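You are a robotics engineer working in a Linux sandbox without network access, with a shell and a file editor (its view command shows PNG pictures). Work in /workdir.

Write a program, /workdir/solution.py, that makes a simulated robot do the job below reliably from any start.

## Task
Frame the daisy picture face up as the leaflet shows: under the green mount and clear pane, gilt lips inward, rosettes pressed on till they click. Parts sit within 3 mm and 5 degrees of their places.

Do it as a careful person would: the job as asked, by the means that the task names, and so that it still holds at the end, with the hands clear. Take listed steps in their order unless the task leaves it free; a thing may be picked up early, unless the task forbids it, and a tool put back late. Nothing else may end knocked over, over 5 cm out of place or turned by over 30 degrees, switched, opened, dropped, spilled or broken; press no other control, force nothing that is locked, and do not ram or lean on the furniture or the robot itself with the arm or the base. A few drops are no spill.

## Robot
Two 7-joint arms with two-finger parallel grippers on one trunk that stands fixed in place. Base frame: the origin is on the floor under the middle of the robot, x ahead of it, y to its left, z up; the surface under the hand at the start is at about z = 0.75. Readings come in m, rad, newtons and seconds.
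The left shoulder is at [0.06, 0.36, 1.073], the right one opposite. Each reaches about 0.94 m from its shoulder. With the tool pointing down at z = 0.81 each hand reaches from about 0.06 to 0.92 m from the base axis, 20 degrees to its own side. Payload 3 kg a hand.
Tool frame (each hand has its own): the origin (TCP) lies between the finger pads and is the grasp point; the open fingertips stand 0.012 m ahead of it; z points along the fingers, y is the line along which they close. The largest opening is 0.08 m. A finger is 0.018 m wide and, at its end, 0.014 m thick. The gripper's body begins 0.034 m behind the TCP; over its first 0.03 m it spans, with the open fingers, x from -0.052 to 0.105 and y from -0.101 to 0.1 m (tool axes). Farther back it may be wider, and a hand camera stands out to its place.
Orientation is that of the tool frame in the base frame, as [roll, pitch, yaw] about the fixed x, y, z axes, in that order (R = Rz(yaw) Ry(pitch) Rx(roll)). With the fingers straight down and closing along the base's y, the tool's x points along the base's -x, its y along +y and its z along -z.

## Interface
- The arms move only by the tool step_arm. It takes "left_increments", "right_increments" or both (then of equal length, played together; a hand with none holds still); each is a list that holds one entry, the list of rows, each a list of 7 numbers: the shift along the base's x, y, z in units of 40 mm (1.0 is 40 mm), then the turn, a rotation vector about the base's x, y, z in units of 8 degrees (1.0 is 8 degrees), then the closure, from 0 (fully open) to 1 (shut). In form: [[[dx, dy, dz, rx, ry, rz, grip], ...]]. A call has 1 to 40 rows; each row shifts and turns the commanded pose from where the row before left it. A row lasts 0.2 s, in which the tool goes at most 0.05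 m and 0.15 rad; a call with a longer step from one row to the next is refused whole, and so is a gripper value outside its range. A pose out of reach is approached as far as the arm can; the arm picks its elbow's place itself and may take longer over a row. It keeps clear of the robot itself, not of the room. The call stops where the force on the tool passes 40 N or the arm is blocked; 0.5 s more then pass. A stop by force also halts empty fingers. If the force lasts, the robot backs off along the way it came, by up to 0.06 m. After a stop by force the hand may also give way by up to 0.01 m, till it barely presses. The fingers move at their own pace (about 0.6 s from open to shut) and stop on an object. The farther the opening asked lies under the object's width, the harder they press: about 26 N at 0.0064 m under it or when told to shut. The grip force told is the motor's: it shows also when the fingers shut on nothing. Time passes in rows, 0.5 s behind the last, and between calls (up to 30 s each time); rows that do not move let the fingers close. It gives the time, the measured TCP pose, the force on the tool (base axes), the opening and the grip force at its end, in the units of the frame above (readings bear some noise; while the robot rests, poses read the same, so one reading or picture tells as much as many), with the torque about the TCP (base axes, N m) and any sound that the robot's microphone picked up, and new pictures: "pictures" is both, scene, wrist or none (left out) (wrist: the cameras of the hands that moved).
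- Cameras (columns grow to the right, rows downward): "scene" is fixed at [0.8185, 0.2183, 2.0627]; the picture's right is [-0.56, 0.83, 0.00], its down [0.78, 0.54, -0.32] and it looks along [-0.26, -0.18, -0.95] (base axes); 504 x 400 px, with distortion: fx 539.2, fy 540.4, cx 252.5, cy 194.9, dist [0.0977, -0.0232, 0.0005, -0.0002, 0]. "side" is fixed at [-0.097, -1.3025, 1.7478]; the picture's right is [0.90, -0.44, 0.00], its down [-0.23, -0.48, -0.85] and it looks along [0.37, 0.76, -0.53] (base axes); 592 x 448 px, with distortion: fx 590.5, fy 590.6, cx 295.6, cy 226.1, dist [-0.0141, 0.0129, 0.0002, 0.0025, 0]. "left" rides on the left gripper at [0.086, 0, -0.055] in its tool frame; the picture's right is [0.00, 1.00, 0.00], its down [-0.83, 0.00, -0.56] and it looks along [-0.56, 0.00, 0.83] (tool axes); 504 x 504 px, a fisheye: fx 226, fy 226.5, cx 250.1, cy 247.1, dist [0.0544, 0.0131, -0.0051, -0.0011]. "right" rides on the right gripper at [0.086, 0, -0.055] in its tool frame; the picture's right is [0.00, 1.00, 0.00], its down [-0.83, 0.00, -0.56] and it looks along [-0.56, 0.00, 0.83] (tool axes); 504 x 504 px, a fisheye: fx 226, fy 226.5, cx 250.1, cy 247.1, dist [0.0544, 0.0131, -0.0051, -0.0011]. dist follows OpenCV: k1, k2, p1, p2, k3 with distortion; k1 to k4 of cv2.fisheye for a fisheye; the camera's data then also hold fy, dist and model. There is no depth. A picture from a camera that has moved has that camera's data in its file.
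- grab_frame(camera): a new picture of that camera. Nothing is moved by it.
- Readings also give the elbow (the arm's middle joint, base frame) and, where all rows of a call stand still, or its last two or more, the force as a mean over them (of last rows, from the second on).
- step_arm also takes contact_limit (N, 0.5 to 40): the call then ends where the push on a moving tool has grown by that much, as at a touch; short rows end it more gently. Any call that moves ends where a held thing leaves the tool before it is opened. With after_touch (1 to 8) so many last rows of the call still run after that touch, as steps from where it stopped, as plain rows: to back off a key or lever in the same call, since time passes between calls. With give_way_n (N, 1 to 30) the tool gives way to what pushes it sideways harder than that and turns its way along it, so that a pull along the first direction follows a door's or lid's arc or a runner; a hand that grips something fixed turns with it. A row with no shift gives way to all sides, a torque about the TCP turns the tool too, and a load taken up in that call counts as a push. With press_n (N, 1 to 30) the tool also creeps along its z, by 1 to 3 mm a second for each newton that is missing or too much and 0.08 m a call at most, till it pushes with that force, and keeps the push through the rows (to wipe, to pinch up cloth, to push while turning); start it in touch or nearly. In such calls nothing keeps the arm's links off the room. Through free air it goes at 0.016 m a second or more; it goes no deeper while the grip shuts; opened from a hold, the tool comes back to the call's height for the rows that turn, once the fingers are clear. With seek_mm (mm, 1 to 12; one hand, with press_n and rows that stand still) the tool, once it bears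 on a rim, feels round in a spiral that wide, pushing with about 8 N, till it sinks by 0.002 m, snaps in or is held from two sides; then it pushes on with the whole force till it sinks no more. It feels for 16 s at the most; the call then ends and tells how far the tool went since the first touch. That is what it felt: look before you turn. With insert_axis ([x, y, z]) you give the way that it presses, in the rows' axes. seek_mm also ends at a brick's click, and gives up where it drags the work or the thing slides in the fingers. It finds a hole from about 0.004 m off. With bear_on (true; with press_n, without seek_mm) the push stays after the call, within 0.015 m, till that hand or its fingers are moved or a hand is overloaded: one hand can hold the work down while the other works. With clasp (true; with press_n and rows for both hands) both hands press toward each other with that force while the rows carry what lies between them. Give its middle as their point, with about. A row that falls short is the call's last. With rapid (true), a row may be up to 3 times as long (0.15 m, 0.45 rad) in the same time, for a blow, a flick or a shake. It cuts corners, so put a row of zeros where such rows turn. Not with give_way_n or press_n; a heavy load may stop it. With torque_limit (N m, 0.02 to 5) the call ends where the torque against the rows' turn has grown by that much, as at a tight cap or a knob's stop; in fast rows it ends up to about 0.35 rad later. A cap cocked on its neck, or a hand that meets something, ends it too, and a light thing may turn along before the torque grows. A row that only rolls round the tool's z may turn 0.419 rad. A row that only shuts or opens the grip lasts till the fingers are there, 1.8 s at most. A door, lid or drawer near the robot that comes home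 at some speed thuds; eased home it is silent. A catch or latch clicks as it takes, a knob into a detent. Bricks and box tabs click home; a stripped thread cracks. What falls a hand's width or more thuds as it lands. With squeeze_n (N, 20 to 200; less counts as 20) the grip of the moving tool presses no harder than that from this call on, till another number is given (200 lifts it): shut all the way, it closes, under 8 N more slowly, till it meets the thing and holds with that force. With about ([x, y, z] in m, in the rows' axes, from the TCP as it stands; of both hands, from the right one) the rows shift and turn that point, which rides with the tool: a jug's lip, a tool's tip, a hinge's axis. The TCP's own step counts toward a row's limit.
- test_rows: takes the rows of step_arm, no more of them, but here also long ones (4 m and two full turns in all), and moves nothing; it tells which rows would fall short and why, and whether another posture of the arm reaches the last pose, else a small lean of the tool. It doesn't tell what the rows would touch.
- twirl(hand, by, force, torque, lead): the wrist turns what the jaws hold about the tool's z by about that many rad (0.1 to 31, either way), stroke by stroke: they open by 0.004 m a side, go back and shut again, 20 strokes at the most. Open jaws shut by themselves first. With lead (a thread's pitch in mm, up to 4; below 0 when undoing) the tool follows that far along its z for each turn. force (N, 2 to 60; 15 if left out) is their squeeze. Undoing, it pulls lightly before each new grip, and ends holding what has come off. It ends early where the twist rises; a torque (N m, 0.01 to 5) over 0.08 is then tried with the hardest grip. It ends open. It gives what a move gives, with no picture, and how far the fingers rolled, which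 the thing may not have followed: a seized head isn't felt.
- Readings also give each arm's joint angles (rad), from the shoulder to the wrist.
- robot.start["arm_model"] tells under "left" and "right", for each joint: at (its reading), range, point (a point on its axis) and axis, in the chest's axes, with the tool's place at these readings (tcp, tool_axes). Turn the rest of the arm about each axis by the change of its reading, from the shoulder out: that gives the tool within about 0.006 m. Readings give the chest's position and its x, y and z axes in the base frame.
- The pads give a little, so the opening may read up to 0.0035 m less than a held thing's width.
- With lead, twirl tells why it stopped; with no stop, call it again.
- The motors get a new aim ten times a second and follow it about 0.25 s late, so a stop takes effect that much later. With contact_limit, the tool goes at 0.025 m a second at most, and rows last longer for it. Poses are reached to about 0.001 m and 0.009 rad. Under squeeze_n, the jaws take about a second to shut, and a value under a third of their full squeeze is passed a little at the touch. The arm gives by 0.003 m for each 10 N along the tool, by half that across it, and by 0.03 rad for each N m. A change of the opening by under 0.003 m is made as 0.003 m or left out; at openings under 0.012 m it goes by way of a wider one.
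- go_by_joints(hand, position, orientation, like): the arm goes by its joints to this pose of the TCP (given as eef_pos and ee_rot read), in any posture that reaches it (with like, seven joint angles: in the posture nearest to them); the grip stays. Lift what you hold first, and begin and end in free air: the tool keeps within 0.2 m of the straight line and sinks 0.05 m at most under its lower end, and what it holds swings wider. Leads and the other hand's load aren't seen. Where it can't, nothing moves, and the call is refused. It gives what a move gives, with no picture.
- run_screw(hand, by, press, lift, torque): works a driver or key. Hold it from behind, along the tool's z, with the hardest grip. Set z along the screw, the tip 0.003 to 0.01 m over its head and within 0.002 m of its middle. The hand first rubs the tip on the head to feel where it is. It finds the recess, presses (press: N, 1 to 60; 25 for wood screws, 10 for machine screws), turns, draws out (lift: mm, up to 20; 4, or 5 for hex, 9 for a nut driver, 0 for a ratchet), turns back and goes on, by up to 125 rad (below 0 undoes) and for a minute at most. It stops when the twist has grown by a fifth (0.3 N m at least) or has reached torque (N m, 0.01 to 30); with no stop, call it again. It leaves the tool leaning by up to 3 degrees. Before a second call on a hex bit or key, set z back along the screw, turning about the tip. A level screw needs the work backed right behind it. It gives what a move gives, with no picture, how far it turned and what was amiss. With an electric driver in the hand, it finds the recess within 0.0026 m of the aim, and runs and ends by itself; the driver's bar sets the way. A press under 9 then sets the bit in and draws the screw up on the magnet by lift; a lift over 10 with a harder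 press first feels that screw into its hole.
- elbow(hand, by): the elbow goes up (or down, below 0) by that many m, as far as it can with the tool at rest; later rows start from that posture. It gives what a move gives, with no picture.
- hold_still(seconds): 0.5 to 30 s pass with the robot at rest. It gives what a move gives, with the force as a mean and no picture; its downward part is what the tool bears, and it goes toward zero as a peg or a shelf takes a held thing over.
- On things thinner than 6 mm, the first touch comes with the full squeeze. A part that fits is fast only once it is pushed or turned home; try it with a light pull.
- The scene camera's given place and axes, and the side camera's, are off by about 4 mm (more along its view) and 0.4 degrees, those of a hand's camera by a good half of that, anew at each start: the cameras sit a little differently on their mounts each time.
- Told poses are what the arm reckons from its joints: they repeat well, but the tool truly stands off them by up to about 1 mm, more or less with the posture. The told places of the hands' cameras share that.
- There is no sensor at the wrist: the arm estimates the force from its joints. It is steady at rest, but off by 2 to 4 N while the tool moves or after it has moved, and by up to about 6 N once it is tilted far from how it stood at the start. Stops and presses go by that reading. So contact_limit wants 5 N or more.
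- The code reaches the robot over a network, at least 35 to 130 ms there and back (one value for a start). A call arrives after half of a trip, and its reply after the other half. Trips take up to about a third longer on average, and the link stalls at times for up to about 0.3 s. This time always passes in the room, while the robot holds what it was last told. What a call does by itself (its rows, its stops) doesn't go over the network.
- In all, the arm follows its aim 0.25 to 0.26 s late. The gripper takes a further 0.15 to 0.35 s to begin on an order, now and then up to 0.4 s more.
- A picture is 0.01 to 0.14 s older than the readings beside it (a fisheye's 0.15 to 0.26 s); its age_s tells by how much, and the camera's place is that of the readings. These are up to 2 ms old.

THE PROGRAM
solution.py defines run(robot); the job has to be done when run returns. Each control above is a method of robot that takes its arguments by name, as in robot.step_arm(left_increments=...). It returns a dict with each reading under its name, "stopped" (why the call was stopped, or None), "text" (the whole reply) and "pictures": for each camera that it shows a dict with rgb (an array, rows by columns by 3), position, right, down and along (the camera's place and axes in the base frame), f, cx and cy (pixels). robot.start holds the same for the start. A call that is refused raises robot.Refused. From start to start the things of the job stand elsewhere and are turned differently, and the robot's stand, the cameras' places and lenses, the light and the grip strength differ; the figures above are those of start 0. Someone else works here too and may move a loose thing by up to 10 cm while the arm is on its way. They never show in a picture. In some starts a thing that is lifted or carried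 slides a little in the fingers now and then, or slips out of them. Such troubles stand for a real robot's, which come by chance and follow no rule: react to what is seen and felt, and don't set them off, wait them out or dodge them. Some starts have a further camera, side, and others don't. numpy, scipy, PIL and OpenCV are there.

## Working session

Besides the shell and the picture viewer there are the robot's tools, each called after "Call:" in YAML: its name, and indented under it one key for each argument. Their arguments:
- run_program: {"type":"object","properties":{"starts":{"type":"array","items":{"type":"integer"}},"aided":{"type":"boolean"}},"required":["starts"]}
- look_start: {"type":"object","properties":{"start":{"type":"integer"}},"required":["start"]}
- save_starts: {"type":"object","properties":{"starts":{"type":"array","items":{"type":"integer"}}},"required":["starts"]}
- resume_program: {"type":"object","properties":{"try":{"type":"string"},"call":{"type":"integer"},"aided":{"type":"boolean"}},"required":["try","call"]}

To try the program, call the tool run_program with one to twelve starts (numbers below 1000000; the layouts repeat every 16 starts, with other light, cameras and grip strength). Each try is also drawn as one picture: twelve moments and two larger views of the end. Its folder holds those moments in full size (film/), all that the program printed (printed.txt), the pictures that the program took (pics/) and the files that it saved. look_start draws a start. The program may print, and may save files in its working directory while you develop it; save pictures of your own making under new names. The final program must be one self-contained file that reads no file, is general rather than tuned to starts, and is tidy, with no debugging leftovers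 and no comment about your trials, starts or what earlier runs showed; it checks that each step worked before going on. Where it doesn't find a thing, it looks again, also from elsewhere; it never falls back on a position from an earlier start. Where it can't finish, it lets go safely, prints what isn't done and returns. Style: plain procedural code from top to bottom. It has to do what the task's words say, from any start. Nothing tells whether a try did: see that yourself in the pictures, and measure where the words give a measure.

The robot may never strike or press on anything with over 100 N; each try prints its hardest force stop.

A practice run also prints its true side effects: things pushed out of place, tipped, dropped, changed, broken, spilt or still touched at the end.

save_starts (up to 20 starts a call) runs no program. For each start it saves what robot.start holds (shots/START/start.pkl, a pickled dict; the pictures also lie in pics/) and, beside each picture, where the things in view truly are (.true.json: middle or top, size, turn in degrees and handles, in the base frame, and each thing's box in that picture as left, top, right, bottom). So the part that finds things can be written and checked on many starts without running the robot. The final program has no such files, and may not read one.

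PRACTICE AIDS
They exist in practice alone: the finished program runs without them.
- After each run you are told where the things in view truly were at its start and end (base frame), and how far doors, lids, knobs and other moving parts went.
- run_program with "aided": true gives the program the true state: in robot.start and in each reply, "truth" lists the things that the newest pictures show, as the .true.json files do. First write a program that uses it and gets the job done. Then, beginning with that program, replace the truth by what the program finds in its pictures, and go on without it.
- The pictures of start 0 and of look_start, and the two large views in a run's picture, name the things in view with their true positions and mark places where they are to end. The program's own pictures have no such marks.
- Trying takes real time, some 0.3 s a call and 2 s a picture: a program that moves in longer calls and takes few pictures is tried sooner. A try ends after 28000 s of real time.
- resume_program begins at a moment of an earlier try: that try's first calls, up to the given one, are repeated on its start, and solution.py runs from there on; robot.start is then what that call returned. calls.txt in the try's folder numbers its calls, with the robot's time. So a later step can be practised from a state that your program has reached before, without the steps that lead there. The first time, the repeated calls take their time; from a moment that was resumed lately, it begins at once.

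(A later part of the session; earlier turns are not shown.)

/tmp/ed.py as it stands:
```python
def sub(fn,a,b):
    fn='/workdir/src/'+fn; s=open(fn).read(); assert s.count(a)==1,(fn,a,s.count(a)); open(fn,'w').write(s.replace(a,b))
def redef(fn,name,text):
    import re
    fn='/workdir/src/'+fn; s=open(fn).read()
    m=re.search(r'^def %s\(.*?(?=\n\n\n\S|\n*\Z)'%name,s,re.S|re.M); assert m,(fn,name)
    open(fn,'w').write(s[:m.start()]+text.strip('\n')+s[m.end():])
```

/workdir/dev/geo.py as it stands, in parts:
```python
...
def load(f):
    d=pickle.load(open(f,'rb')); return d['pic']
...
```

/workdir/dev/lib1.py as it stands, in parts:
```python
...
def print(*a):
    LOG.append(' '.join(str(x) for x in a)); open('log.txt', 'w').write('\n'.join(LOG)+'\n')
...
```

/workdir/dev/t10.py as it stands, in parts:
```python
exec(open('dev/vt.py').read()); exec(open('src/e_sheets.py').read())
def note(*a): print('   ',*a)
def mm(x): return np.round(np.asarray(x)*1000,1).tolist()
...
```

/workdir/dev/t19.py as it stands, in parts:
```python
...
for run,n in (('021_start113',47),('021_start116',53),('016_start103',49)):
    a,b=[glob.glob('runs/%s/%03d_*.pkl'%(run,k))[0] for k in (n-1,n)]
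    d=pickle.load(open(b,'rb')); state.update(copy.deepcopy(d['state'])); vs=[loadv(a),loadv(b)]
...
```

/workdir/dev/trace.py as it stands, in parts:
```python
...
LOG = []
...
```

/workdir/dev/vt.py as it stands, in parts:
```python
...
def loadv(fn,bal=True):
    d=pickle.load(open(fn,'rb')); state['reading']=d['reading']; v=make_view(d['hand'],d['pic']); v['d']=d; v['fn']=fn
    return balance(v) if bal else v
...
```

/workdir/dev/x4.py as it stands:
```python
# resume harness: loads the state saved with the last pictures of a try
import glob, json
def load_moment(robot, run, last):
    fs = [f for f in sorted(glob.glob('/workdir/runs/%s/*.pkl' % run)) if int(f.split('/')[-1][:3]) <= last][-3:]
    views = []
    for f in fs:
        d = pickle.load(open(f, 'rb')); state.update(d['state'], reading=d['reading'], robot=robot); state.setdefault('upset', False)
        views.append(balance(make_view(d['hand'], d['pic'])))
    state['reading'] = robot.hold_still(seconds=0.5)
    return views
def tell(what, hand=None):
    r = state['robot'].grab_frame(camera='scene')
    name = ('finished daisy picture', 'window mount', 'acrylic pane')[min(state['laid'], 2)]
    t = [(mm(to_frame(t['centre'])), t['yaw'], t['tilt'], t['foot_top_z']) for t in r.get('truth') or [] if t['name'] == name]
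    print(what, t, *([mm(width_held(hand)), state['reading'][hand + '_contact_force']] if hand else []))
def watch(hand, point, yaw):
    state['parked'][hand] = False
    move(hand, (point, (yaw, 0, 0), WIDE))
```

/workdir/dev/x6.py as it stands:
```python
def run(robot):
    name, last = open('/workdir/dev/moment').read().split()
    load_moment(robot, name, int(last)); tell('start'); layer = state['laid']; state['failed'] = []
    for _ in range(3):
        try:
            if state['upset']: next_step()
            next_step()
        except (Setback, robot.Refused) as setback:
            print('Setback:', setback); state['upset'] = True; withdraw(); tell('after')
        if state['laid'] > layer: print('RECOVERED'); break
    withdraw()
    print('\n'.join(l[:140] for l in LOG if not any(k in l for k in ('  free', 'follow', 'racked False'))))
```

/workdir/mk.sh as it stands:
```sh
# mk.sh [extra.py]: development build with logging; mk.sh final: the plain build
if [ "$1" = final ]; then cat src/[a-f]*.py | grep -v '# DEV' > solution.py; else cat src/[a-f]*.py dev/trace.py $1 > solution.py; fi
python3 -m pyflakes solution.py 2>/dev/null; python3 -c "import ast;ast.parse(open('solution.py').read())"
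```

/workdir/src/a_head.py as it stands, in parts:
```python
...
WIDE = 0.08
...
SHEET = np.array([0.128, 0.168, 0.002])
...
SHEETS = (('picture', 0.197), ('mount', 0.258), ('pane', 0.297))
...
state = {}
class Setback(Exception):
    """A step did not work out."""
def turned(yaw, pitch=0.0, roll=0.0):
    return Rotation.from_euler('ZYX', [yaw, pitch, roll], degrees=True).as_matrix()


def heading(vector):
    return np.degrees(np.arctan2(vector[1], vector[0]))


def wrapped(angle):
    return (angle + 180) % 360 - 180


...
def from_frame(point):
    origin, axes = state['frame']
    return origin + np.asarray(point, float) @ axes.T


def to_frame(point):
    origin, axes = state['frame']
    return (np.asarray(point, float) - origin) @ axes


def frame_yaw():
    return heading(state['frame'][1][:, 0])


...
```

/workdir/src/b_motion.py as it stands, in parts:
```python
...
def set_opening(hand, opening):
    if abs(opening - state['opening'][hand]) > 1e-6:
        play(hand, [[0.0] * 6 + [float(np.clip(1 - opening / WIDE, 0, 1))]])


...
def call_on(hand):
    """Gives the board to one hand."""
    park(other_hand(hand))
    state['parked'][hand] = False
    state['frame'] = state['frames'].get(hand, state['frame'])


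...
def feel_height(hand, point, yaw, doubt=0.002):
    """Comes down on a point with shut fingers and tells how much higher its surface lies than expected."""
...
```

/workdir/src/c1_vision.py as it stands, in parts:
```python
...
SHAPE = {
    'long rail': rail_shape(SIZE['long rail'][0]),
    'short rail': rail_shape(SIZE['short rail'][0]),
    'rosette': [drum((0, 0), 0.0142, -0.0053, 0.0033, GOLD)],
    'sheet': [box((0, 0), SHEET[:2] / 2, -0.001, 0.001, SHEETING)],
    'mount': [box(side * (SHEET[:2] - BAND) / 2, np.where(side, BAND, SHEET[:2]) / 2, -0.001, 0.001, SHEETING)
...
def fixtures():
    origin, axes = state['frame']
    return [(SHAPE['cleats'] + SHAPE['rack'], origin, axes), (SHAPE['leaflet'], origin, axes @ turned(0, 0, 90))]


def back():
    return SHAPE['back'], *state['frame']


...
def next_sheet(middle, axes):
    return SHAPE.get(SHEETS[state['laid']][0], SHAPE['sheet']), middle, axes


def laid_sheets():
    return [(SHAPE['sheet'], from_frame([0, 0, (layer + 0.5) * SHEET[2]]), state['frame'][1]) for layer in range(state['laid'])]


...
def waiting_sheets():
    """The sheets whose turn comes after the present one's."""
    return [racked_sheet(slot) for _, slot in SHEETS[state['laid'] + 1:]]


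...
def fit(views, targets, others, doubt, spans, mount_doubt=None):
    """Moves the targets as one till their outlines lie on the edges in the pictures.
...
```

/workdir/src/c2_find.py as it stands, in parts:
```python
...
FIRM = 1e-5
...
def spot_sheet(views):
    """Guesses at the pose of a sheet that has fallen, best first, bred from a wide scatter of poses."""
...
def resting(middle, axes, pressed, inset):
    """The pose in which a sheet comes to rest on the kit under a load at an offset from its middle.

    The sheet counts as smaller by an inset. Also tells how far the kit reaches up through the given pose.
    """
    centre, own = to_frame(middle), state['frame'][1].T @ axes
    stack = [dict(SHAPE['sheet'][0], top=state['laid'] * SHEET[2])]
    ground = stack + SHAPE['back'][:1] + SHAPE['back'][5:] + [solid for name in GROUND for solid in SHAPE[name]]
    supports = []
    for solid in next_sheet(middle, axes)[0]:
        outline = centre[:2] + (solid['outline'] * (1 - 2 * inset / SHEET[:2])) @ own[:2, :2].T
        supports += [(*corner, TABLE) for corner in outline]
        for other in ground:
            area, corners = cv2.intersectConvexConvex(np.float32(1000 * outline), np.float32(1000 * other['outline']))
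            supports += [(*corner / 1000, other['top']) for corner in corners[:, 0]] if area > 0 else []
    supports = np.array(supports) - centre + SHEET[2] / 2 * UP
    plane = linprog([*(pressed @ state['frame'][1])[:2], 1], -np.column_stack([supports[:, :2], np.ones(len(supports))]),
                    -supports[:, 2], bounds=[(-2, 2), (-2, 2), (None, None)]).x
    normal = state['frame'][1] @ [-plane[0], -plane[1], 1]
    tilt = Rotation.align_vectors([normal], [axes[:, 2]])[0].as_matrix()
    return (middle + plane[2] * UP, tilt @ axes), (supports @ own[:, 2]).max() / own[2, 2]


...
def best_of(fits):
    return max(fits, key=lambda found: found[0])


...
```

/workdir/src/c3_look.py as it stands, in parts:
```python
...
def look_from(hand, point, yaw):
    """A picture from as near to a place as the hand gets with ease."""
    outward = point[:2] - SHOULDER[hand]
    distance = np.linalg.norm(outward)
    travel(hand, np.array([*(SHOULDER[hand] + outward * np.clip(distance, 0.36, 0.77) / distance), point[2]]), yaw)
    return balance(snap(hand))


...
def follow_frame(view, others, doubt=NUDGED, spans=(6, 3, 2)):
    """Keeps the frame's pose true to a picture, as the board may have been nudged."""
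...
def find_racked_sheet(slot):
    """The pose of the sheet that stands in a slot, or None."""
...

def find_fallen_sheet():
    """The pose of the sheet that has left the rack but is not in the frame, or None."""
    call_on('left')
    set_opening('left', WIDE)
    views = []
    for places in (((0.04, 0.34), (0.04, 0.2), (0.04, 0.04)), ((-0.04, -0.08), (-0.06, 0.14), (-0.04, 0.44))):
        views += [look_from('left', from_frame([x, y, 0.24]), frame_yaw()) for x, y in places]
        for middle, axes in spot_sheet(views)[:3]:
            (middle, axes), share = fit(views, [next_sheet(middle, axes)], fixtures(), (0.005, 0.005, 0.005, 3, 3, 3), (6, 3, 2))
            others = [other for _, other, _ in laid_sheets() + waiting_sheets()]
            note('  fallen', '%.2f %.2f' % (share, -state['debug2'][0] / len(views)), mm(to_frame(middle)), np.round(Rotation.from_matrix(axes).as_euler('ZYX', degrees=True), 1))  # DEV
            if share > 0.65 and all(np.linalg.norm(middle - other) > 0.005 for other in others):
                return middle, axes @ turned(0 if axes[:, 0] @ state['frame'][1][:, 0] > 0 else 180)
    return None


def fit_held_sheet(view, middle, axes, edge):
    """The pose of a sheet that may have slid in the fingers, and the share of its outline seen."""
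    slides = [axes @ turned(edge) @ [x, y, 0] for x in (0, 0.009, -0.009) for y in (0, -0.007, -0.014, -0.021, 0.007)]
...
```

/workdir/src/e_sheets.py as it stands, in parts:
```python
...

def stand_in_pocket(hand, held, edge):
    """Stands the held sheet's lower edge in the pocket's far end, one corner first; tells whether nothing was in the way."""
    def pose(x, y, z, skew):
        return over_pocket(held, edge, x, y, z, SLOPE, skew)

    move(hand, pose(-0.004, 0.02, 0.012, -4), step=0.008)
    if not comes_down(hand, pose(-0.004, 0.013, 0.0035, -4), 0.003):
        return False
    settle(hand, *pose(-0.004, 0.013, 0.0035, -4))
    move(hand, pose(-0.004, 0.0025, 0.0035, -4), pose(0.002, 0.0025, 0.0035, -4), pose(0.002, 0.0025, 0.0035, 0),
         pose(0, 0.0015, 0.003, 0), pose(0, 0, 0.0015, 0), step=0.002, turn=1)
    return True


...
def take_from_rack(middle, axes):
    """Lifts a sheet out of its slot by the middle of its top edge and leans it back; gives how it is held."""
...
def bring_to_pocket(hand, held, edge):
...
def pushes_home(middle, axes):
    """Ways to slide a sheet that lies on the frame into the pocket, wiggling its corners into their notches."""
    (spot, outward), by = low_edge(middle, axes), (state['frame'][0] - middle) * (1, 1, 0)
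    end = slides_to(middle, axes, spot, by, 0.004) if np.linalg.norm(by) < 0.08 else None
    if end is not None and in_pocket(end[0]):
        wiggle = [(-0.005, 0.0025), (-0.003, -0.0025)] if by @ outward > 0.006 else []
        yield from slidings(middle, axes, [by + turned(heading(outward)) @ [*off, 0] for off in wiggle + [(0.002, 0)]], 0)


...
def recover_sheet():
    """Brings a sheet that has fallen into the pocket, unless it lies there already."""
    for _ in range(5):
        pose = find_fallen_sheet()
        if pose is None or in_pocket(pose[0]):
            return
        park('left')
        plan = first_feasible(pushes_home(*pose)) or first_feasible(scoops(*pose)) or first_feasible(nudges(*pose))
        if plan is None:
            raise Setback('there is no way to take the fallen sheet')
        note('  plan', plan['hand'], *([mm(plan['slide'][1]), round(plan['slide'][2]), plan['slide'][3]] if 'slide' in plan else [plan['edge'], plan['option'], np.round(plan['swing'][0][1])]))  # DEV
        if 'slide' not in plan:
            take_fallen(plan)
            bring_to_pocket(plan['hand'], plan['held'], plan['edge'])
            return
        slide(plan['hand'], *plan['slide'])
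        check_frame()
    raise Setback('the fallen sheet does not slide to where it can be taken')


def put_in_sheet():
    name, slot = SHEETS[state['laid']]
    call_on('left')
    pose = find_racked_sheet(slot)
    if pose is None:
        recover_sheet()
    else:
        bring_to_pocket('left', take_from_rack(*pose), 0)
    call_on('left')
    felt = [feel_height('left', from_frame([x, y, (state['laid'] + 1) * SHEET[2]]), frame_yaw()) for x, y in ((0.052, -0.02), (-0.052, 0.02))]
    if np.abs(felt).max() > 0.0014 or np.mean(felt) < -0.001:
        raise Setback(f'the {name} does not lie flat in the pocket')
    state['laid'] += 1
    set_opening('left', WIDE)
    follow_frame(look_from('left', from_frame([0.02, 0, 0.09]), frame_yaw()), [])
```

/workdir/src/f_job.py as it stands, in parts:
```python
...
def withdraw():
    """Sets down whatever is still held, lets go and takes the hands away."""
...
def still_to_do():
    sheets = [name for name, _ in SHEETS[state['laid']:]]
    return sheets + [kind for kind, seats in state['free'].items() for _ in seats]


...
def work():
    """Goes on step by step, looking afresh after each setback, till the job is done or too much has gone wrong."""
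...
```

```bash
cd /workdir && python3 - <<'E'
exec(open('/tmp/ed.py').read())
redef('c3_look.py','find_fallen_sheet','''
def find_fallen_sheet():
    """The pose of the sheet that has left the rack but is not in the frame, or None."""
    call_on('left')
    set_opening('left', WIDE)
    views, others = [], [other for _, other, _ in laid_sheets() + waiting_sheets()]
    for places, needed in ((((0.04, 0.34), (0.04, 0.2), (0.04, 0.04)), 0.86), (((-0.04, -0.08), (-0.06, 0.14), (-0.04, 0.44)), 0.68)):
        views += [look_from('left', from_frame([x, y, 0.24]), frame_yaw()) for x, y in places]
        guesses = spot_sheet(views)[:8]
        guesses += [resting(*guess, np.zeros(3), 0.0015)[0] for guess in guesses]
        fits = [fit(views, [next_sheet(*guess)], fixtures(), (0.005, 0.005, 0.005, 3, 3, 3), (6, 3, 2)) for guess in guesses]
        fits = [(share, *pose) for pose, share in fits if all(np.linalg.norm(pose[0] - other) > 0.005 for other in others)]
        share, middle, axes = best_of(fits + [(0, None, None)])
        note('  fallen', '%.2f 0' % share, *([mm(to_frame(middle)), np.round(Rotation.from_matrix(axes).as_euler('ZYX', degrees=True), 1)] if share else []))  # DEV
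        if share > needed:
            return middle, axes @ turned(0 if axes[:, 0] @ state['frame'][1][:, 0] > 0 else 180)
    return None
''')
redef('e_sheets.py','in_pocket','''
def in_pocket(middle, axes):
    square = abs(wrapped(heading(axes[:, 0]) - frame_yaw())) < 6
    return square and np.linalg.norm(to_frame(middle) - [0, 0, (state['laid'] + 0.5) * SHEET[2]]) < 0.003
''')
sub('e_sheets.py',"in_pocket(end[0])","in_pocket(*end)")
sub('e_sheets.py',"in_pocket(pose[0])","in_pocket(*pose)")
E
sed -i "s/exec(open('dev\/vt.py').read()); exec(open('src\/e_sheets.py').read())/exec(open('dev\/vt.py').read())/" dev/t10.py; python3 dev/t16.py 019 020 021 2>&1 | paste - - | sed 's/  */ /g' | cut -c1-200
```

```text
019_start15.0 picture [ 5. 185. 38.] [-5. -0. 31.] 1.3s right 90 [90, 0.025, 1.0, 40.0, 0.012] [ 85. -31. -50.]	 rest 28.0 [-0. -0.] in 6.0 
019_start15.1 picture [ -9. 142. 24.] [-21. 11. 8.] 0.4s right 90 [90, 0.0, 1.0, 32.0, 0.018] [ 68. -8. -47.]	 rest 25.0 [2. 4.] in 1.8 
019_start16.0 pane [ 8. 391. 6.] [ -6. -0. -16.] 1.4s left 0 [180, 0.0, 1.0, 56.0, 0.018] [174. 0. -18.]	 rest 7.0 [ -0. -17.] in 1.1 
019_start19.0 mount [-11. 260. 97.] [-0. -0. 56.] 2.9s right 90 [90, 0.0, 1.0, 40.0, 0.018] [ 90. -56. -50.]	 rest 28.0 [-0. -0.] in -0.5 
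019_start20.0 pane [-33. 185. 29.] [ 1. 1. 18.] 1.0s left 0 [0, 0.019, 1.0, 32.0, 0.018] [ 1. 1. -41.]	 rest 28.0 [ 0. -0.] in 1.2 
019_start27.0 mount [-30. 194. 20.] [ 4. -10. 10.] 5.9s right 90 [90, 0.05, 1.0, 64.0, 0.007] [ 96. -10. -36.]	 rest 21.0 [-11. 9.] in 1.4 
019_start27.1 mount [-98. 174. 14.] [ 4. -17. 0.] 9.3s	 rest 14.0 [-17. 0.] in -0.4 NUDGE [[1.0, -15.0, -0.0]] 12s 
019_start27.2 mount [-17. 47. 13.] [68. -6. 2.] 2.7s right 180 [0, 0.038, 1.0, 48.0, 0.012] [ 68. -5. -40.]	 rest 14.0 [-5. 4.] in 2.9 
019_start28.0 picture [ 15. 114. 18.] [-13. -5. 8.] 3.0s right 90 [90, 0.025, 1.0, 56.0, 0.007] [ 78. -8. -39.]	 rest 19.0 [-5. 9.] in 1.4 
019_start28.1 picture [16. 91. 16.] [-19. -7. 2.] 5.2s	 rest 14.0 [-7. 2.] in -1.5 NUDGE [[6.6, -13.5, -0.0]] 8s 
019_start28.2 picture [ 3. 49. 14.] [-19. -7. 2.] 2.3s left 0 [0, 0.038, 1.0, 64.0, 0.018] [-19. -7. -24.]	 rest 13.0 [-7. 2.] in -0.8 
019_start28.3 picture [23. 42. 14.] [-18. -0. 8.] 1.0s left 0 [0, 0.019, 1.0, 56.0, 0.018] [-18. -0. -26.]	 rest 13.0 [-0. 8.] in -0.6 
020_start0.0 picture [-1. 65. 13.] [ 0. -0. 8.] 3.1s right 90 [90, 0.05, 1.0, 56.0, 0.012] [ 90. -8. -34.]	 rest 12.0 [-0. 8.] in -0.2 HOME 
020_start0.1 picture [16. 72. 14.] [ 5. -8. 3.] 4.5s	 rest 13.0 [-8. 3.] in 0.0 NUDGE [[-2.4, 29.9, 0.0]] 33s 
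020_start0.2 picture [64. 32. 16.] [ 5. -7. 5.] 1.2s left 0 [0, 0.038, 1.0, 56.0, 0.018] [ 5. -7. -29.]	 rest 15.0 [-6. 5.] in 0.0 
020_start0.3 picture [60. 6. 14.] [-5. -4. 5.] 3.5s left 0 [0, -0.038, 1.0, 56.0, 0.007] [ -5. -4. -29.]	 rest 13.0 [-3. 6.] in -0.1 
020_start1.0 pane [-0. 15. 17.] [ 1. -2. -8.] 0.6s left 0 [180, 0.0, 1.0, 40.0, 0.018] [-179. 2. -42.]	 rest 10.0 [-0. 4.] in 10.6 
020_start1.1 pane [-1. 26. 29.] [ 1. -4. -5.] 0.7s left 0 [180, 0.0, 1.0, 40.0, 0.018] [-179. 4. -45.]	 rest 11.0 [-0. 4.] in -3.4 HOME 
020_start1.2 pane [ 0. 15. 10.] [ 0. -0. 4.] 4.1s	 rest 10.0 [-0. 4.] in 1.1 HOME 
020_start12.0 mount [-10. 259. 98.] [-0. 0. 56.] 1.8s right 90 [90, 0.0, 1.0, 32.0, 0.018] [ 90. -56. -58.]	 rest 28.0 [0. 0.] in -2.1 
020_start13.0 picture [ 5. 186. 39.] [-8. -0. 32.] 1.8s right 90 [90, 0.025, 1.0, 32.0, 0.007] [ 82. -32. -58.]	 rest 28.0 [ 0. -0.] in 6.1 
020_start13.1 picture [ -7. 191. 40.] [-11. -0. 32.] 1.9s right 90 [90, 0.025, 1.0, 32.0, 0.007] [ 79. -32. -58.]	 rest 28.0 [ 0. -0.] in 6.2 
020_start13.2 picture [-10. 195. 40.] [-16. -0. 33.] 2.4s right 90 [90, 0.0, 1.0, 56.0, 0.012] [ 75. -33. -34.]	 rest 28.0 [ 0. -0.] in 2.5 
020_start13.8 picture [-29. 182. 41.] [-14. -0. 33.] 0.8s right 90 [90, 0.025, 1.0, 40.0, 0.018] [ 76. -33. -50.]	 rest 28.0 [ 4. 17.] in 6.3 
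020_start14.0 pane [ 1. 13. 20.] [-0. -0. 2.] 3.7s left 0 [0, 0.0, 1.0, 64.0, 0.012] [ -0. -0. -24.]	 rest 10.0 [0. 4.] in -7.6 HOME 
020_start14.1 pane [27. 17. 16.] [ 6. -2. 5.] 2.8s left 0 [0, 0.0, 1.0, 64.0, 0.012] [ 6. -2. -21.]	 rest 14.0 [-1. 5.] in -1.9 HOME 
020_start15.0 mount [21. 54. 12.] [-7. -4. 3.] 3.6s	 rest 11.0 [-4. 2.] in -0.5 NUDGE [[1.9, 14.9, 0.0]] 3s 
020_start15.1 mount [41. 67. 3.] [-9. 0. -1.] 2.9s	 rest 3.0 [ 1. -1.] in -0.5 NOTHING
020_start2.0 picture [ 8. 25. 12.] [-4. -7. 2.] 6.7s	 rest 12.0 [-7. 2.] in -0.5 HOME 
020_start2.1 picture [47. 21. 14.] [-4. -4. 6.] 2.2s left 0 [0, 0.038, 1.0, 64.0, 0.018] [ -4. -4. -21.]	 rest 13.0 [-3. 6.] in -0.4 HOME 
020_start2.2 picture [22. 5. 12.] [ 0. -3. 5.] 3.8s left 0 [0, 0.0, 1.0, 64.0, 0.007] [ 0. -3. -21.]	 rest 11.0 [-2. 6.] in -0.6 HOME 
020_start3.0 mount [ -6. 170. 100.] [ 1. -0. -68.] 0.2s left 0 [180, 0.0, 1.0, 0.0, 0.018] [-179. 0. -22.]	 rest 17.0 [ 6. 29.] in 5.0 
021_start109.0 mount [ 0. 3. 13.] [-0. 0. 4.] 4.1s left 0 [0, 0.0, 1.0, 64.0, 0.007] [ -0. 0. -22.]	 rest 9.0 [0. 4.] in -2.7 HOME 
021_start109.1 mount [-10. 7. 12.] [-6. 5. -1.] 4.5s right 90 [90, 0.0, 1.0, 64.0, 0.007] [ 84. 1. -21.]	 rest 9.0 [ 6. -0.] in -1.4 
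021_start109.2 mount [-16. 9. 12.] [-9. 6. -1.] 4.3s right 90 [90, -0.05, 1.0, 48.0, 0.007] [ 81. 1. -36.]	 rest 9.0 [ 6. -0.] in -1.3 
021_start118.0 mount [-35. 203. 21.] [ 4. -11. 9.] 6.7s	 rest 21.0 [-13. 9.] in 1.3 NUDGE [[-15.0, -1.0, 0.0]] 4s 
021_start118.2 mount [-45. 199. 13.] [ 0. 0. 13.] 1.9s right 90 [90, 0.05, 1.0, 56.0, 0.018] [ 90. -13. -34.]	 rest 19.0 [-10. 9.] in 18.6 
021_start118.3 mount [-3. -1. 11.] [-3. 4. 0.] 4.9s	 rest 9.0 [ 0. -4.] in 0.6 HOME 
021_start118.4 mount [-24. -1. 12.] [-2. 6. -1.] 2.7s right 90 [90, 0.0, 1.0, 56.0, 0.012] [ 88. 1. -28.]	 rest 10.0 [ 7. -0.] in -0.8 HOME 
```

```bash
cd /workdir && cat > dev/x7.py <<'E'
# goes on from a saved moment till so many things are placed
def run(robot):
    def off(line):
        d = pickle.load(open(glob.glob('/workdir/runs/%s/%03d_*.pkl' % (line[0], int(line[1])))[0], 'rb'))['reading']
        return abs(d['clock'] - robot.start['clock']) + 100 * np.abs(np.subtract(d['left_eef_pos'], robot.start['left_eef_pos'])).sum()
    name, last, *more = min((l.split() for l in open('/workdir/dev/moment')), key=off)
    load_moment(robot, name, int(last)); state['failed'] = []
    goal = len(still_to_do()) - int(more[0] if more else 1)
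    full = globals()['still_to_do']
    globals()['still_to_do'] = lambda: full() if len(full()) > goal else []
    globals()['MOST_SETBACKS'] = 2
    work(); withdraw()
    print('\n'.join(l[:130] for l in LOG if not any(k in l for k in ('  free', 'follow', 'racked False', 'refused')))[-1500:])
E
cat > dev/at.py <<'E'
# at.py run:picture[:things] ...: prepares resumes at those pictures
import sys,glob,pickle
for a in sys.argv[1:]:
    run,n=a.split(':')[:2]
    f=glob.glob('runs/%s/%03d_*.pkl'%(run,int(n)))[0]; t=pickle.load(open(f,'rb'))['reading']['clock']
    calls=[l.split() for l in open('runs/%s/calls.txt'%run) if 'grab_frame' in l]
    c=min((c for c in calls if float(c[1])>=t-0.06),key=lambda c:float(c[1])); print(run,'call',c[0],f)
open('dev/moment','w').write('\n'.join(a.replace(':',' ') for a in sys.argv[1:]))
E
python3 dev/at.py 020_start0:12 020_start1:19 020_start2:12 020_start13:12 020_start14:18 020_start15:15 021_start109:24 021_start118:17; sh mk.sh "dev/x4.py dev/x7.py"
```

```text
020_start0 call 64 runs/020_start0/012_find_fallen_sheet.pkl
020_start1 call 139 runs/020_start1/019_find_fallen_sheet.pkl
020_start2 call 64 runs/020_start2/012_find_fallen_sheet.pkl
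020_start13 call 62 runs/020_start13/012_find_fallen_sheet.pkl
020_start14 call 132 runs/020_start14/018_find_fallen_sheet.pkl
020_start15 call 99 runs/020_start15/015_find_fallen_sheet.pkl
021_start109 call 163 runs/021_start109/024_find_fallen_sheet.pkl
021_start118 call 99 runs/021_start118/017_find_fallen_sheet.pkl
```

Call:
resume_program:
  try: "020_start0"
  call: 64

```text
start 0: the program ran to its end; ended at 228 s after 55 calls; force stops 0; side effects: none; picture: runs/029_start0/film.png
truly, at the start (base frame, m): frame back middle [0.625, -0.03, 0.775], turned -90.0 degrees; finished daisy picture middle [0.615, 0.169, 0.851], turned 90.0 degrees; window mount middle [0.615, 0.224, 0.851], turned -90.0 degrees; acrylic pane middle [0.615, 0.269, 0.851], turned 90.0 degrees; long frame rail middle [0.68, -0.265, 0.769], turned -90.0 degrees; long frame rail middle [0.518, -0.358, 0.769], turned 176.0 degrees; short frame rail middle [0.563, -0.221, 0.769], turned -100.0 degrees; short frame rail middle [0.515, -0.265, 0.769], turned -90.0 degrees; corner rosette middle [0.446, 0.095, 0.763], turned -108.0 degrees; corner rosette middle [0.447, -0.065, 0.764], turned 141.0 degrees; corner rosette middle [0.634, -0.236, 0.768], turned 4.0 degrees; corner rosette middle [0.467, -0.182, 0.768], turned 103.0 degrees; framing drawing board middle [0.715, -0.03, 0.773], turned -90.0 degrees; leaflet middle [0.872, -0.03, 0.895], turned -90.0 degrees
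truly, at the end (base frame, m): frame back middle [0.624, -0.03, 0.775], turned -90.0 degrees; finished daisy picture middle [0.624, -0.03, 0.769], turned -90.0 degrees; window mount middle [0.615, 0.224, 0.851], turned -90.0 degrees; acrylic pane middle [0.615, 0.269, 0.851], turned 90.0 degrees; long frame rail middle [0.68, -0.265, 0.769], turned -90.0 degrees; long frame rail middle [0.518, -0.358, 0.769], turned 176.0 degrees; short frame rail middle [0.563, -0.221, 0.769], turned -100.0 degrees; short frame rail middle [0.515, -0.265, 0.769], turned -90.0 degrees; corner rosette middle [0.446, 0.095, 0.763], turned -108.0 degrees; corner rosette middle [0.447, -0.065, 0.764], turned 141.0 degrees; corner rosette middle [0.634, -0.236, 0.768], turned 4.0 degrees; corner rosette middle [0.467, -0.182, 0.768], turned 103.0 degrees
 138.1   fallen 1.00 0 [-0.5, 65.2, 12.9] [ 0.4 -0.4  7.8]
 150.2   plan left [[3.0, -60.2, 0.0], [-1.9, -62.2, 0.0], [0.6, -67.2, 0.0]] -90 0
 162.9    touch slide [0.3, -0.5, 11.1] [-0.6, 0.9, 1.5]
 191.6   fallen 0.98 0 [0.3, -0.1, 2.2] [-0.1 -0.5  0.3]
 209.0   felt -0.3
 217.0   felt -0.3
```

Call:
resume_program:
  try: "020_start1"
  call: 139

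```text
start 1: the program ran to its end; ended at 417 s after 81 calls; force stops 0; side effects: none; picture: runs/030_start1/film.png
truly, at the start (base frame, m): frame back middle [0.525, 0.02, 0.775], turned -90.0 degrees; finished daisy picture middle [0.515, 0.219, 0.851], turned 90.0 degrees; window mount middle [0.515, 0.274, 0.851], turned -90.0 degrees; acrylic pane middle [0.515, 0.319, 0.851], turned 90.0 degrees; long frame rail middle [0.649, -0.228, 0.769], turned 171.0 degrees; long frame rail middle [0.545, -0.119, 0.769], turned 4.0 degrees; short frame rail middle [0.47, -0.215, 0.769], turned -90.0 degrees; short frame rail middle [0.381, -0.194, 0.769], turned 125.0 degrees; corner rosette middle [0.365, 0.166, 0.768], turned 109.0 degrees; corner rosette middle [0.349, 0.069, 0.765], turned -86.0 degrees; corner rosette middle [0.367, -0.007, 0.768], turned -172.0 degrees; corner rosette middle [0.375, -0.075, 0.768], turned -132.0 degrees; framing drawing board middle [0.615, 0.02, 0.773], turned -90.0 degrees; leaflet middle [0.772, 0.02, 0.895], turned -90.0 degrees
truly, at the end (base frame, m): frame back middle [0.526, 0.019, 0.775], turned -90.0 degrees; finished daisy picture middle [0.526, 0.019, 0.769], turned -90.0 degrees; window mount middle [0.525, 0.019, 0.771], turned -90.0 degrees; acrylic pane middle [0.526, 0.019, 0.773], turned -90.0 degrees; long frame rail middle [0.649, -0.228, 0.769], turned 171.0 degrees; long frame rail middle [0.545, -0.119, 0.769], turned 4.0 degrees; short frame rail middle [0.47, -0.215, 0.769], turned -90.0 degrees; short frame rail middle [0.381, -0.194, 0.769], turned 125.0 degrees; corner rosette middle [0.365, 0.166, 0.768], turned 109.0 degrees; corner rosette middle [0.348, 0.069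, 0.765], turned -85.0 degrees; corner rosette middle [0.367, -0.007, 0.768], turned -172.0 degrees; corner rosette middle [0.375, -0.075, 0.768], turned -132.0 degrees; daisy card set middle [0.64, -0.657, 0.759], turned -93.0 degrees; teal gift box left front ear middle [0.659, -0.759, 0.751], turned to 0.0 degrees (shut 90.0, open 0.0)
truly, parts that move: teal gift box left front ear turns from 90 (shut) to 0 (open) degrees: 0 at the start, 0 to 0 on the way, 0 at the end
swung [] 11.7 [0.8, 0.0, -0.1]
 278.4   fallen 0.94 0 [-0.4, 17.9, 9.3] [ 0.2 -0.4  5.4]
 287.6   plan left [[2.9, -12.9, 0.0], [-2.1, -15.0, 0.0], [0.4, -19.9, 0.0]] -90 0
 298.3    touch slide [-0.7, -0.3, 14.7] [-0.4, 0.1, 2.8]
 322.2   fallen 0.95 0 [-0.5, 14.9, 7.8] [ 0.1 -0.5  5.8]
 333.7   plan left 0 [0, 0.0, 1.0, 64.0, 0.007] [  0.  -0. -20.]
 355.4   swung 1.6
 365.4   sheet in hand 0.76 [0.4, 1.7, 0.1] [ 0.  -0.  -0.9] [-0.3, 0.0, 0.1]
 398.2   felt -0.4
 405.6   felt -0.3
```

Call:
resume_program:
  try: "020_start2"
  call: 64

```text
start 2: the program ran to its end; ended at 265 s after 78 calls; force stops 0; side effects: none; picture: runs/031_start2/film.png
truly, at the start (base frame, m): frame back middle [0.625, 0.07, 0.775], turned -90.0 degrees; finished daisy picture middle [0.615, 0.269, 0.851], turned 90.0 degrees; window mount middle [0.615, 0.324, 0.851], turned -90.0 degrees; acrylic pane middle [0.615, 0.369, 0.851], turned 90.0 degrees; long frame rail middle [0.758, -0.207, 0.769], turned 10.0 degrees; long frame rail middle [0.625, -0.165, 0.769], turned -90.0 degrees; short frame rail middle [0.57, -0.165, 0.769], turned -90.0 degrees; short frame rail middle [0.499, -0.224, 0.769], turned -69.0 degrees; corner rosette middle [0.496, 0.241, 0.768], turned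 113.0 degrees; corner rosette middle [0.495, -0.019, 0.768], turned -104.0 degrees; corner rosette middle [0.464, 0.048, 0.768], turned 47.0 degrees; corner rosette middle [0.676, -0.108, 0.768], turned 127.0 degrees; framing drawing board middle [0.715, 0.07, 0.773], turned -90.0 degrees; leaflet middle [0.872, 0.07, 0.895], turned -90.0 degrees
truly, at the end (base frame, m): frame back middle [0.625, 0.07, 0.775], turned -90.0 degrees; finished daisy picture middle [0.624, 0.07, 0.769], turned -96.0 degrees; window mount middle [0.615, 0.324, 0.851], turned -90.0 degrees; acrylic pane middle [0.615, 0.369, 0.851], turned 90.0 degrees; long frame rail middle [0.758, -0.207, 0.769], turned 10.0 degrees; long frame rail middle [0.625, -0.165, 0.769], turned -90.0 degrees; short frame rail middle [0.57, -0.165, 0.769], turned -90.0 degrees; short frame rail middle [0.499, -0.224, 0.769], turned -69.0 degrees; corner rosette middle [0.496, 0.241, 0.768], turned 113.0 degrees; corner rosette middle [0.495, -0.019, 0.768], turned -104.0 degrees; corner rosette middle [0.464, 0.048, 0.768], turned 47.0 degrees; corner rosette middle [0.676, -0.108, 0.768], turned 127.0 degrees
 134.1   fallen 1.00 0 [7.7, 24.8, 12.3] [-3.9 -7.2  2.2]
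 143.0   plan left [[-9.7, -24.7, 0.0]] 356 0
 153.9    touch slide [0.5, 0.4, 12.4] [1.8, -0.5, 2.2]
 176.8   fallen 1.00 0 [-0.7, 3.3, 8.9] [-5.  -4.6  1.5]
 187.1   plan left [[-1.3, -3.1, 0.0]] 175 0
 201.8    touch slide [-0.1, -1.0, 9.5] [2.1, 0.4, 1.9]
 227.8   fallen 0.98 0 [-0.7, -0.1, 2.5] [-5.6 -0.2  0.3]
 245.4   felt 0.1
 253.1   felt 0.0
```

Call:
resume_program:
  try: "020_start13"
  call: 62

```text
start 13: the program ran to its end; ended at 244 s after 58 calls; force stops 0; side effects: none; picture: runs/032_start13/film.png
truly, at the start (base frame, m): frame back middle [0.575, 0.07, 0.775], turned -90.0 degrees; finished daisy picture middle [0.565, 0.269, 0.851], turned 90.0 degrees; window mount middle [0.565, 0.324, 0.851], turned -90.0 degrees; acrylic pane middle [0.565, 0.369, 0.851], turned 90.0 degrees; long frame rail middle [0.724, -0.193, 0.769], turned -11.0 degrees; long frame rail middle [0.575, -0.165, 0.769], turned -90.0 degrees; short frame rail middle [0.463, -0.067, 0.769], turned 10.0 degrees; short frame rail middle [0.465, -0.165, 0.769], turned -90.0 degrees; corner rosette middle [0.424, 0.338, 0.768], turned 156.0 degrees; corner rosette middle [0.398, -0.221, 0.764], turned 67.0 degrees; corner rosette middle [0.619, -0.126, 0.768], turned -85.0 degrees; corner rosette middle [0.409, -0.17, 0.768], turned -22.0 degrees; framing drawing board middle [0.665, 0.07, 0.773], turned -90.0 degrees; leaflet middle [0.822, 0.07, 0.895], turned -90.0 degrees
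truly, at the end (base frame, m): frame back middle [0.576, 0.071, 0.775], turned -90.0 degrees; finished daisy picture middle [0.576, 0.07, 0.769], turned -90.0 degrees; window mount middle [0.565, 0.318, 0.851], turned 90.0 degrees; acrylic pane middle [0.565, 0.369, 0.851], turned 90.0 degrees; long frame rail middle [0.724, -0.193, 0.769], turned -11.0 degrees; long frame rail middle [0.575, -0.165, 0.769], turned -90.0 degrees; short frame rail middle [0.463, -0.067, 0.769], turned 10.0 degrees; short frame rail middle [0.465, -0.165, 0.769], turned -90.0 degrees; corner rosette middle [0.424, 0.338, 0.768], turned 156.0 degrees; corner rosette middle [0.397, -0.221, 0.764], turned 67.0 degrees; corner rosette middle [0.619, -0.126, 0.768], turned -85.0 degrees; corner rosette middle [0.409, -0.17, 0.768], turned -22.0 degrees; daisy card set middle [0.69, -0.607, 0.759], turned -93.0 degrees
swung [] 12.3 [-1.2, 0.1, -0.1]
 133.4   fallen 0.91 0 [4.7, 186.4, 39.3] [-8.2 -0.2 31.9]
 145.7   plan right 90 [90, 0.025, 1.0, 32.0, 0.007] [ 82. -32. -58.]
 165.5   swung 1.0
 177.7   sheet in hand 0.97 [2.5, -12.3, 0.0] [ 0.1  0.  -2.4] [-0.1, -0.3, 0.1]
 226.4   felt -0.1
 234.5   felt 0.1
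```

```bash
cd /workdir && ls /tmp/ed.py && python3 - <<'E'
exec(open('/tmp/ed.py').read())
sub('e_sheets.py',"frame_yaw())) < 6","frame_yaw())) < 2.5")
sub('c2_find.py',"""    stack = [dict(SHAPE['sheet'][0], top=state['laid'] * SHEET[2])]
""","""    stack = [dict(solid, top=(layer + 1) * SHEET[2]) for layer in range(state['laid']) for solid in sheet_shape(layer)]
""")
redef('c1_vision.py','next_sheet','''
def sheet_shape(layer):
    return SHAPE.get(SHEETS[layer][0], SHAPE['sheet'])


def next_sheet(middle, axes):
    return sheet_shape(state['laid']), middle, axes
''')
redef('e_sheets.py','put_in_sheet','''
def check_sheet_laid():
    """Feels that the sheet lies flat in the pocket and sees that it is not turned out of the notches."""
    name, top = SHEETS[state['laid']][0], (state['laid'] + 1) * SHEET[2]
    felt = [feel_height('left', from_frame([x, y, top]), frame_yaw()) for x, y in ((0.052, -0.02), (-0.052, 0.02))]
    if np.abs(felt).max() > 0.0014 or np.mean(felt) < -0.001:
        raise Setback(f'the {name} does not lie flat in the pocket')
    set_opening('left', WIDE)
    view, middle = look_from('left', from_frame([0.02, 0, 0.09]), frame_yaw()), from_frame([0, 0, top - SHEET[2] / 2])
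    for yaw in frame_yaw() + np.array([6, -6]):
        (_, axes), share = fit([view], [next_sheet(middle, turned(yaw))], fixtures() + [back()], (0.001, 0.001, *[FIRM] * 3, 1), (5, 3, 2))
        note('  twist', '%.1f %.2f' % (heading(axes[:, 0]) - frame_yaw(), share))  # DEV
        if share > 0.75 and not in_pocket(middle, axes):
            raise Setback(f'the {name} lies askew in the pocket')
    return view


def put_in_sheet():
    call_on('left')
    pose = find_racked_sheet(SHEETS[state['laid']][1])
    if pose is None:
        recover_sheet()
    else:
        bring_to_pocket('left', take_from_rack(*pose), 0)
    view = check_sheet_laid()
    state['laid'] += 1
    follow_frame(view, [])
''')
E
cat > /tmp/t.py <<'E'
exec(open('dev/vt.py').read())
import copy
for f in sorted(glob.glob('runs/021_*/*_put_in_sheet.pkl')+glob.glob('runs/03[0-2]_*/*_put_in_sheet.pkl')):
    d=pickle.load(open(f,'rb')); state.update(copy.deepcopy(d['state'])); state['laid']-=1; view=loadv(f); top=(state['laid']+1)*0.002; middle=from_frame([0,0,top-0.001]); o=[]
    for yaw in frame_yaw()+np.array([6,-6,0]):
        (_,axes),share=fit([view],[next_sheet(middle,turned(yaw))],fixtures()+[back()],(0.001,0.001,*[FIRM]*3,1),(5,3,2)); o.append('%.1f %.2f'%(heading(axes[:,0])-frame_yaw(),share))
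    print(f[5:17],state['laid'],*o,sep=' | ')
E
python3 /tmp/t.py; python3 dev/at.py 020_start2:12 020_start14:18 020_start15:15 021_start109:24 021_start118:17 >/dev/null; sh mk.sh "dev/x4.py dev/x7.py"
```

```text
/tmp/ed.py
021_start108 | 0 | 0.1 1.00 | -0.0 1.00 | 0.0 1.00
021_start108 | 1 | 0.1 0.93 | -0.1 0.92 | -0.0 0.92
021_start108 | 2 | 0.1 1.00 | 0.0 1.00 | 0.1 1.00
021_start109 | 0 | 0.2 1.00 | 0.1 1.00 | 0.1 1.00
021_start109 | 1 | 0.5 0.80 | -0.3 0.68 | 0.4 0.82
021_start109 | 2 | 0.4 1.00 | -0.9 0.60 | 0.3 1.00
021_start110 | 0 | 0.1 0.99 | -0.0 0.99 | 0.0 1.00
021_start110 | 1 | 0.4 0.95 | 0.2 0.95 | 0.3 0.94
021_start110 | 2 | 0.1 0.99 | -0.0 1.00 | 0.1 1.00
021_start111 | 0 | 0.1 1.00 | 0.0 1.00 | 0.1 1.00
021_start111 | 1 | 0.1 0.94 | -0.0 0.94 | 0.0 0.94
021_start111 | 2 | 0.0 1.00 | -0.0 1.00 | 0.0 1.00
021_start112 | 0 | 0.1 1.00 | -0.1 1.00 | -0.0 1.00
021_start112 | 1 | 0.1 0.81 | -0.1 0.82 | 0.0 0.82
021_start112 | 2 | 0.1 1.00 | -0.1 0.96 | 0.1 1.00
021_start113 | 0 | 0.1 1.00 | -0.0 1.00 | 0.1 1.00
021_start113 | 1 | 0.2 0.95 | -0.0 0.89 | 0.1 0.94
021_start113 | 2 | 0.0 1.00 | -2.9 0.42 | -0.0 1.00
021_start114 | 0 | 0.1 1.00 | 0.1 1.00 | 0.1 1.00
021_start114 | 1 | 0.1 0.77 | -0.1 0.97 | -0.1 0.97
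021_start114 | 2 | 0.4 0.69 | -1.9 0.54 | 0.0 1.00
021_start115 | 0 | 0.2 1.00 | 0.2 1.00 | 0.2 1.00
021_start115 | 1 | 0.1 0.96 | 0.0 0.95 | 0.1 0.96
021_start115 | 2 | -0.2 1.00 | -0.2 1.00 | -0.2 1.00
021_start116 | 0 | 0.0 1.00 | -0.1 1.00 | -0.0 1.00
021_start116 | 1 | 0.1 0.93 | -0.3 0.70 | 0.0 0.94
021_start116 | 2 | 3.8 0.29 | -0.1 0.97 | -0.1 1.00
021_start117 | 0 | 0.1 1.00 | 0.0 1.00 | 0.1 1.00
021_start117 | 1 | -0.1 0.94 | -0.2 0.95 | -0.1 0.95
021_start117 | 2 | 0.1 1.00 | -0.0 1.00 | 0.0 1.00
021_start118 | 0 | 0.0 1.00 | -0.0 1.00 | -0.0 1.00
021_start118 | 1 | 0.1 0.98 | -0.2 0.77 | 0.1 0.99
021_start118 | 2 | 0.2 1.00 | 0.1 0.99 | 0.1 1.00
021_start122 | 0 | -0.2 1.00 | -0.2 1.00 | -0.2 1.00
021_start122 | 1 | 0.3 0.81 | -0.1 0.64 | 0.2 0.82
021_start122 | 2 | 0.3 0.71 | -1.9 0.51 | 0.0 1.00
030_start1/0 | 2 | 0.1 1.00 | -0.1 1.00 | 0.0 1.00
031_start2/0 | 0 | 5.3 0.17 | -5.6 0.99 | -5.6 0.99
032_start13/ | 0 | -0.0 1.00 | -0.1 0.99 | -0.1 1.00
```

```bash
cd /workdir && python3 - <<'E'
exec(open('/tmp/ed.py').read())
sub('e_sheets.py','''    name, top = SHEETS[state['laid']][0], (state['laid'] + 1) * SHEET[2]
''','''    call_on('left')
    name, top = SHEETS[state['laid']][0], (state['laid'] + 1) * SHEET[2]
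''')
E
sed -i "s/'racked False', 'refused')/'racked False', 'refused', 'twist')/" dev/x7.py; sh mk.sh "dev/x4.py dev/x7.py"
```

```text
(no output)
```

Call:
resume_program:
  try: "020_start2"
  call: 64

```text
start 2: the program ran to its end; ended at 286 s after 80 calls; force stops 0; side effects: none; picture: runs/033_start2/film.png
truly, at the start (base frame, m): frame back middle [0.625, 0.07, 0.775], turned -90.0 degrees; finished daisy picture middle [0.615, 0.269, 0.851], turned 90.0 degrees; window mount middle [0.615, 0.324, 0.851], turned -90.0 degrees; acrylic pane middle [0.615, 0.369, 0.851], turned 90.0 degrees; long frame rail middle [0.758, -0.207, 0.769], turned 10.0 degrees; long frame rail middle [0.625, -0.165, 0.769], turned -90.0 degrees; short frame rail middle [0.57, -0.165, 0.769], turned -90.0 degrees; short frame rail middle [0.499, -0.224, 0.769], turned -69.0 degrees; corner rosette middle [0.496, 0.241, 0.768], turned 113.0 degrees; corner rosette middle [0.495, -0.019, 0.768], turned -104.0 degrees; corner rosette middle [0.464, 0.048, 0.768], turned 47.0 degrees; corner rosette middle [0.676, -0.108, 0.768], turned 127.0 degrees; framing drawing board middle [0.715, 0.07, 0.773], turned -90.0 degrees; leaflet middle [0.872, 0.07, 0.895], turned -90.0 degrees
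truly, at the end (base frame, m): frame back middle [0.625, 0.07, 0.775], turned -90.0 degrees; finished daisy picture middle [0.625, 0.069, 0.769], turned -90.0 degrees; window mount middle [0.615, 0.325, 0.851], turned -90.0 degrees; acrylic pane middle [0.615, 0.369, 0.851], turned 90.0 degrees; long frame rail middle [0.758, -0.207, 0.769], turned 10.0 degrees; long frame rail middle [0.625, -0.165, 0.769], turned -90.0 degrees; short frame rail middle [0.57, -0.165, 0.769], turned -90.0 degrees; short frame rail middle [0.499, -0.224, 0.769], turned -69.0 degrees; corner rosette middle [0.496, 0.241, 0.768], turned 113.0 degrees; corner rosette middle [0.495, -0.019, 0.768], turned -104.0 degrees; corner rosette middle [0.464, 0.048, 0.768], turned 47.0 degrees; corner rosette middle [0.676, -0.108, 0.768], turned 127.0 degrees
swung [] 12.5 [0.9, 0.3, 0.7]
 134.2   fallen 1.00 0 [7.8, 24.5, 11.9] [-4.  -7.   2.2]
 144.2   plan left [[-1.0, -15.0, -0.0]] 356 0.04
 167.7    touch slide [0.2, 0.2, 13.5] [1.4, 0.3, 3.0]
 189.8   fallen 1.00 0 [6.7, 11.0, 11.6] [-2.9 -0.3  6.8]
 200.9   plan left 0 [0, 0.0, 1.0, 64.0, 0.012] [ -3.  -0. -19.]
 224.3   swung 1.6
 234.1   sheet in hand 0.99 [-3.1, -1.3, 0.1] [-0.  -0.   0.6] [2.9, -0.5, 0.2]
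 268.3   felt -0.2
 276.1   felt 0.0
```

Call:
resume_program:
  try: "020_start14"
  call: 132

```text
start 14: the program ran to its end; ended at 414 s after 97 calls; force stops 0; side effects: none; picture: runs/034_start14/film.png
truly, at the start (base frame, m): frame back middle [0.475, -0.03, 0.775], turned -90.0 degrees; finished daisy picture middle [0.465, 0.169, 0.851], turned 90.0 degrees; window mount middle [0.465, 0.224, 0.851], turned -90.0 degrees; acrylic pane middle [0.465, 0.269, 0.851], turned 90.0 degrees; long frame rail middle [0.573, -0.34, 0.769], turned 77.0 degrees; long frame rail middle [0.467, -0.22, 0.769], turned 84.0 degrees; short frame rail middle [0.42, -0.265, 0.769], turned -90.0 degrees; short frame rail middle [0.348, -0.279, 0.769], turned -123.0 degrees; corner rosette middle [0.32, 0.176, 0.768], turned 114.0 degrees; corner rosette middle [0.341, 0.002, 0.768], turned -90.0 degrees; corner rosette middle [0.296, -0.038, 0.763], turned 109.0 degrees; corner rosette middle [0.334, -0.1, 0.768], turned 6.0 degrees; leaflet middle [0.722, -0.03, 0.895], turned -90.0 degrees; framing drawing board middle [0.565, -0.03, 0.773], turned -90.0 degrees
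truly, at the end (base frame, m): frame back middle [0.475, -0.031, 0.775], turned -90.0 degrees; finished daisy picture middle [0.475, -0.031, 0.769], turned -90.0 degrees; window mount middle [0.475, -0.031, 0.771], turned -90.0 degrees; acrylic pane middle [0.486, -0.025, 0.782], turned -89.0 degrees; long frame rail middle [0.573, -0.34, 0.769], turned 77.0 degrees; long frame rail middle [0.467, -0.22, 0.769], turned 84.0 degrees; short frame rail middle [0.42, -0.265, 0.769], turned -90.0 degrees; short frame rail middle [0.348, -0.279, 0.769], turned -123.0 degrees; corner rosette middle [0.32, 0.176, 0.768], turned 114.0 degrees; corner rosette middle [0.341, 0.002, 0.768], turned -90.0 degrees; corner rosette middle [0.296, -0.038, 0.763], turned 108.0 degrees; corner rosette middle [0.334, -0.1, 0.768], turned 6.0 degrees; daisy card set middle [0.59, -0.707, 0.759], turned -93.0 degrees; red paint tin middle [0.69, -0.707, 0.76], turned -87.0 degrees; teal gift box left front ear middle [0.609, -0.809, 0.751], turned to 0.0 degrees (shut 90.0, open 0.0)
truly, parts that move: teal gift box left front ear turns from 90 (shut) to 0 (open) degrees: 0 at the start, 0 to 0 on the way, 0 at the end
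swung [] 12.0 [-0.2, -1.2, -0.1]
Setback: the fingers did not shut on the sheet
Setback: there is no way to take the fallen sheet
Setback: there is no way to take the fallen sheet
 265.7   fallen 0.82 0 [13.1, 14.2, 11.6] [ 0.3 -1.2  7. ]
 280.3   fallen 0.71 0 [-0.9, 13.7, 10.4] [-0.3 -1.1  7. ]
 292.2   plan left 0 [0, 0.0, 1.0, 64.0, 0.012] [ -0.  -1. -19.]
 315.3   swung 0.0
 315.3 RAISE next_step Setback('the fingers did not shut on the sheet')
 347.5   fallen 0.87 0 [13.4, -0.8, 4.6] [0.  0.2 0.3]
 355.9 RAISE next_step Setback('there is no way to take the fallen sheet')
 386.6   fallen 0.85 0 [13.7, -0.9, 4.7] [0.  0.3 0.1]
 401.9   fallen 0.82 0 [13.9, -1.2, 4.1] [-0.1  0.8  0.4]
 414.2 RAISE next_step Setback('there is no way to take the fallen sheet')
```

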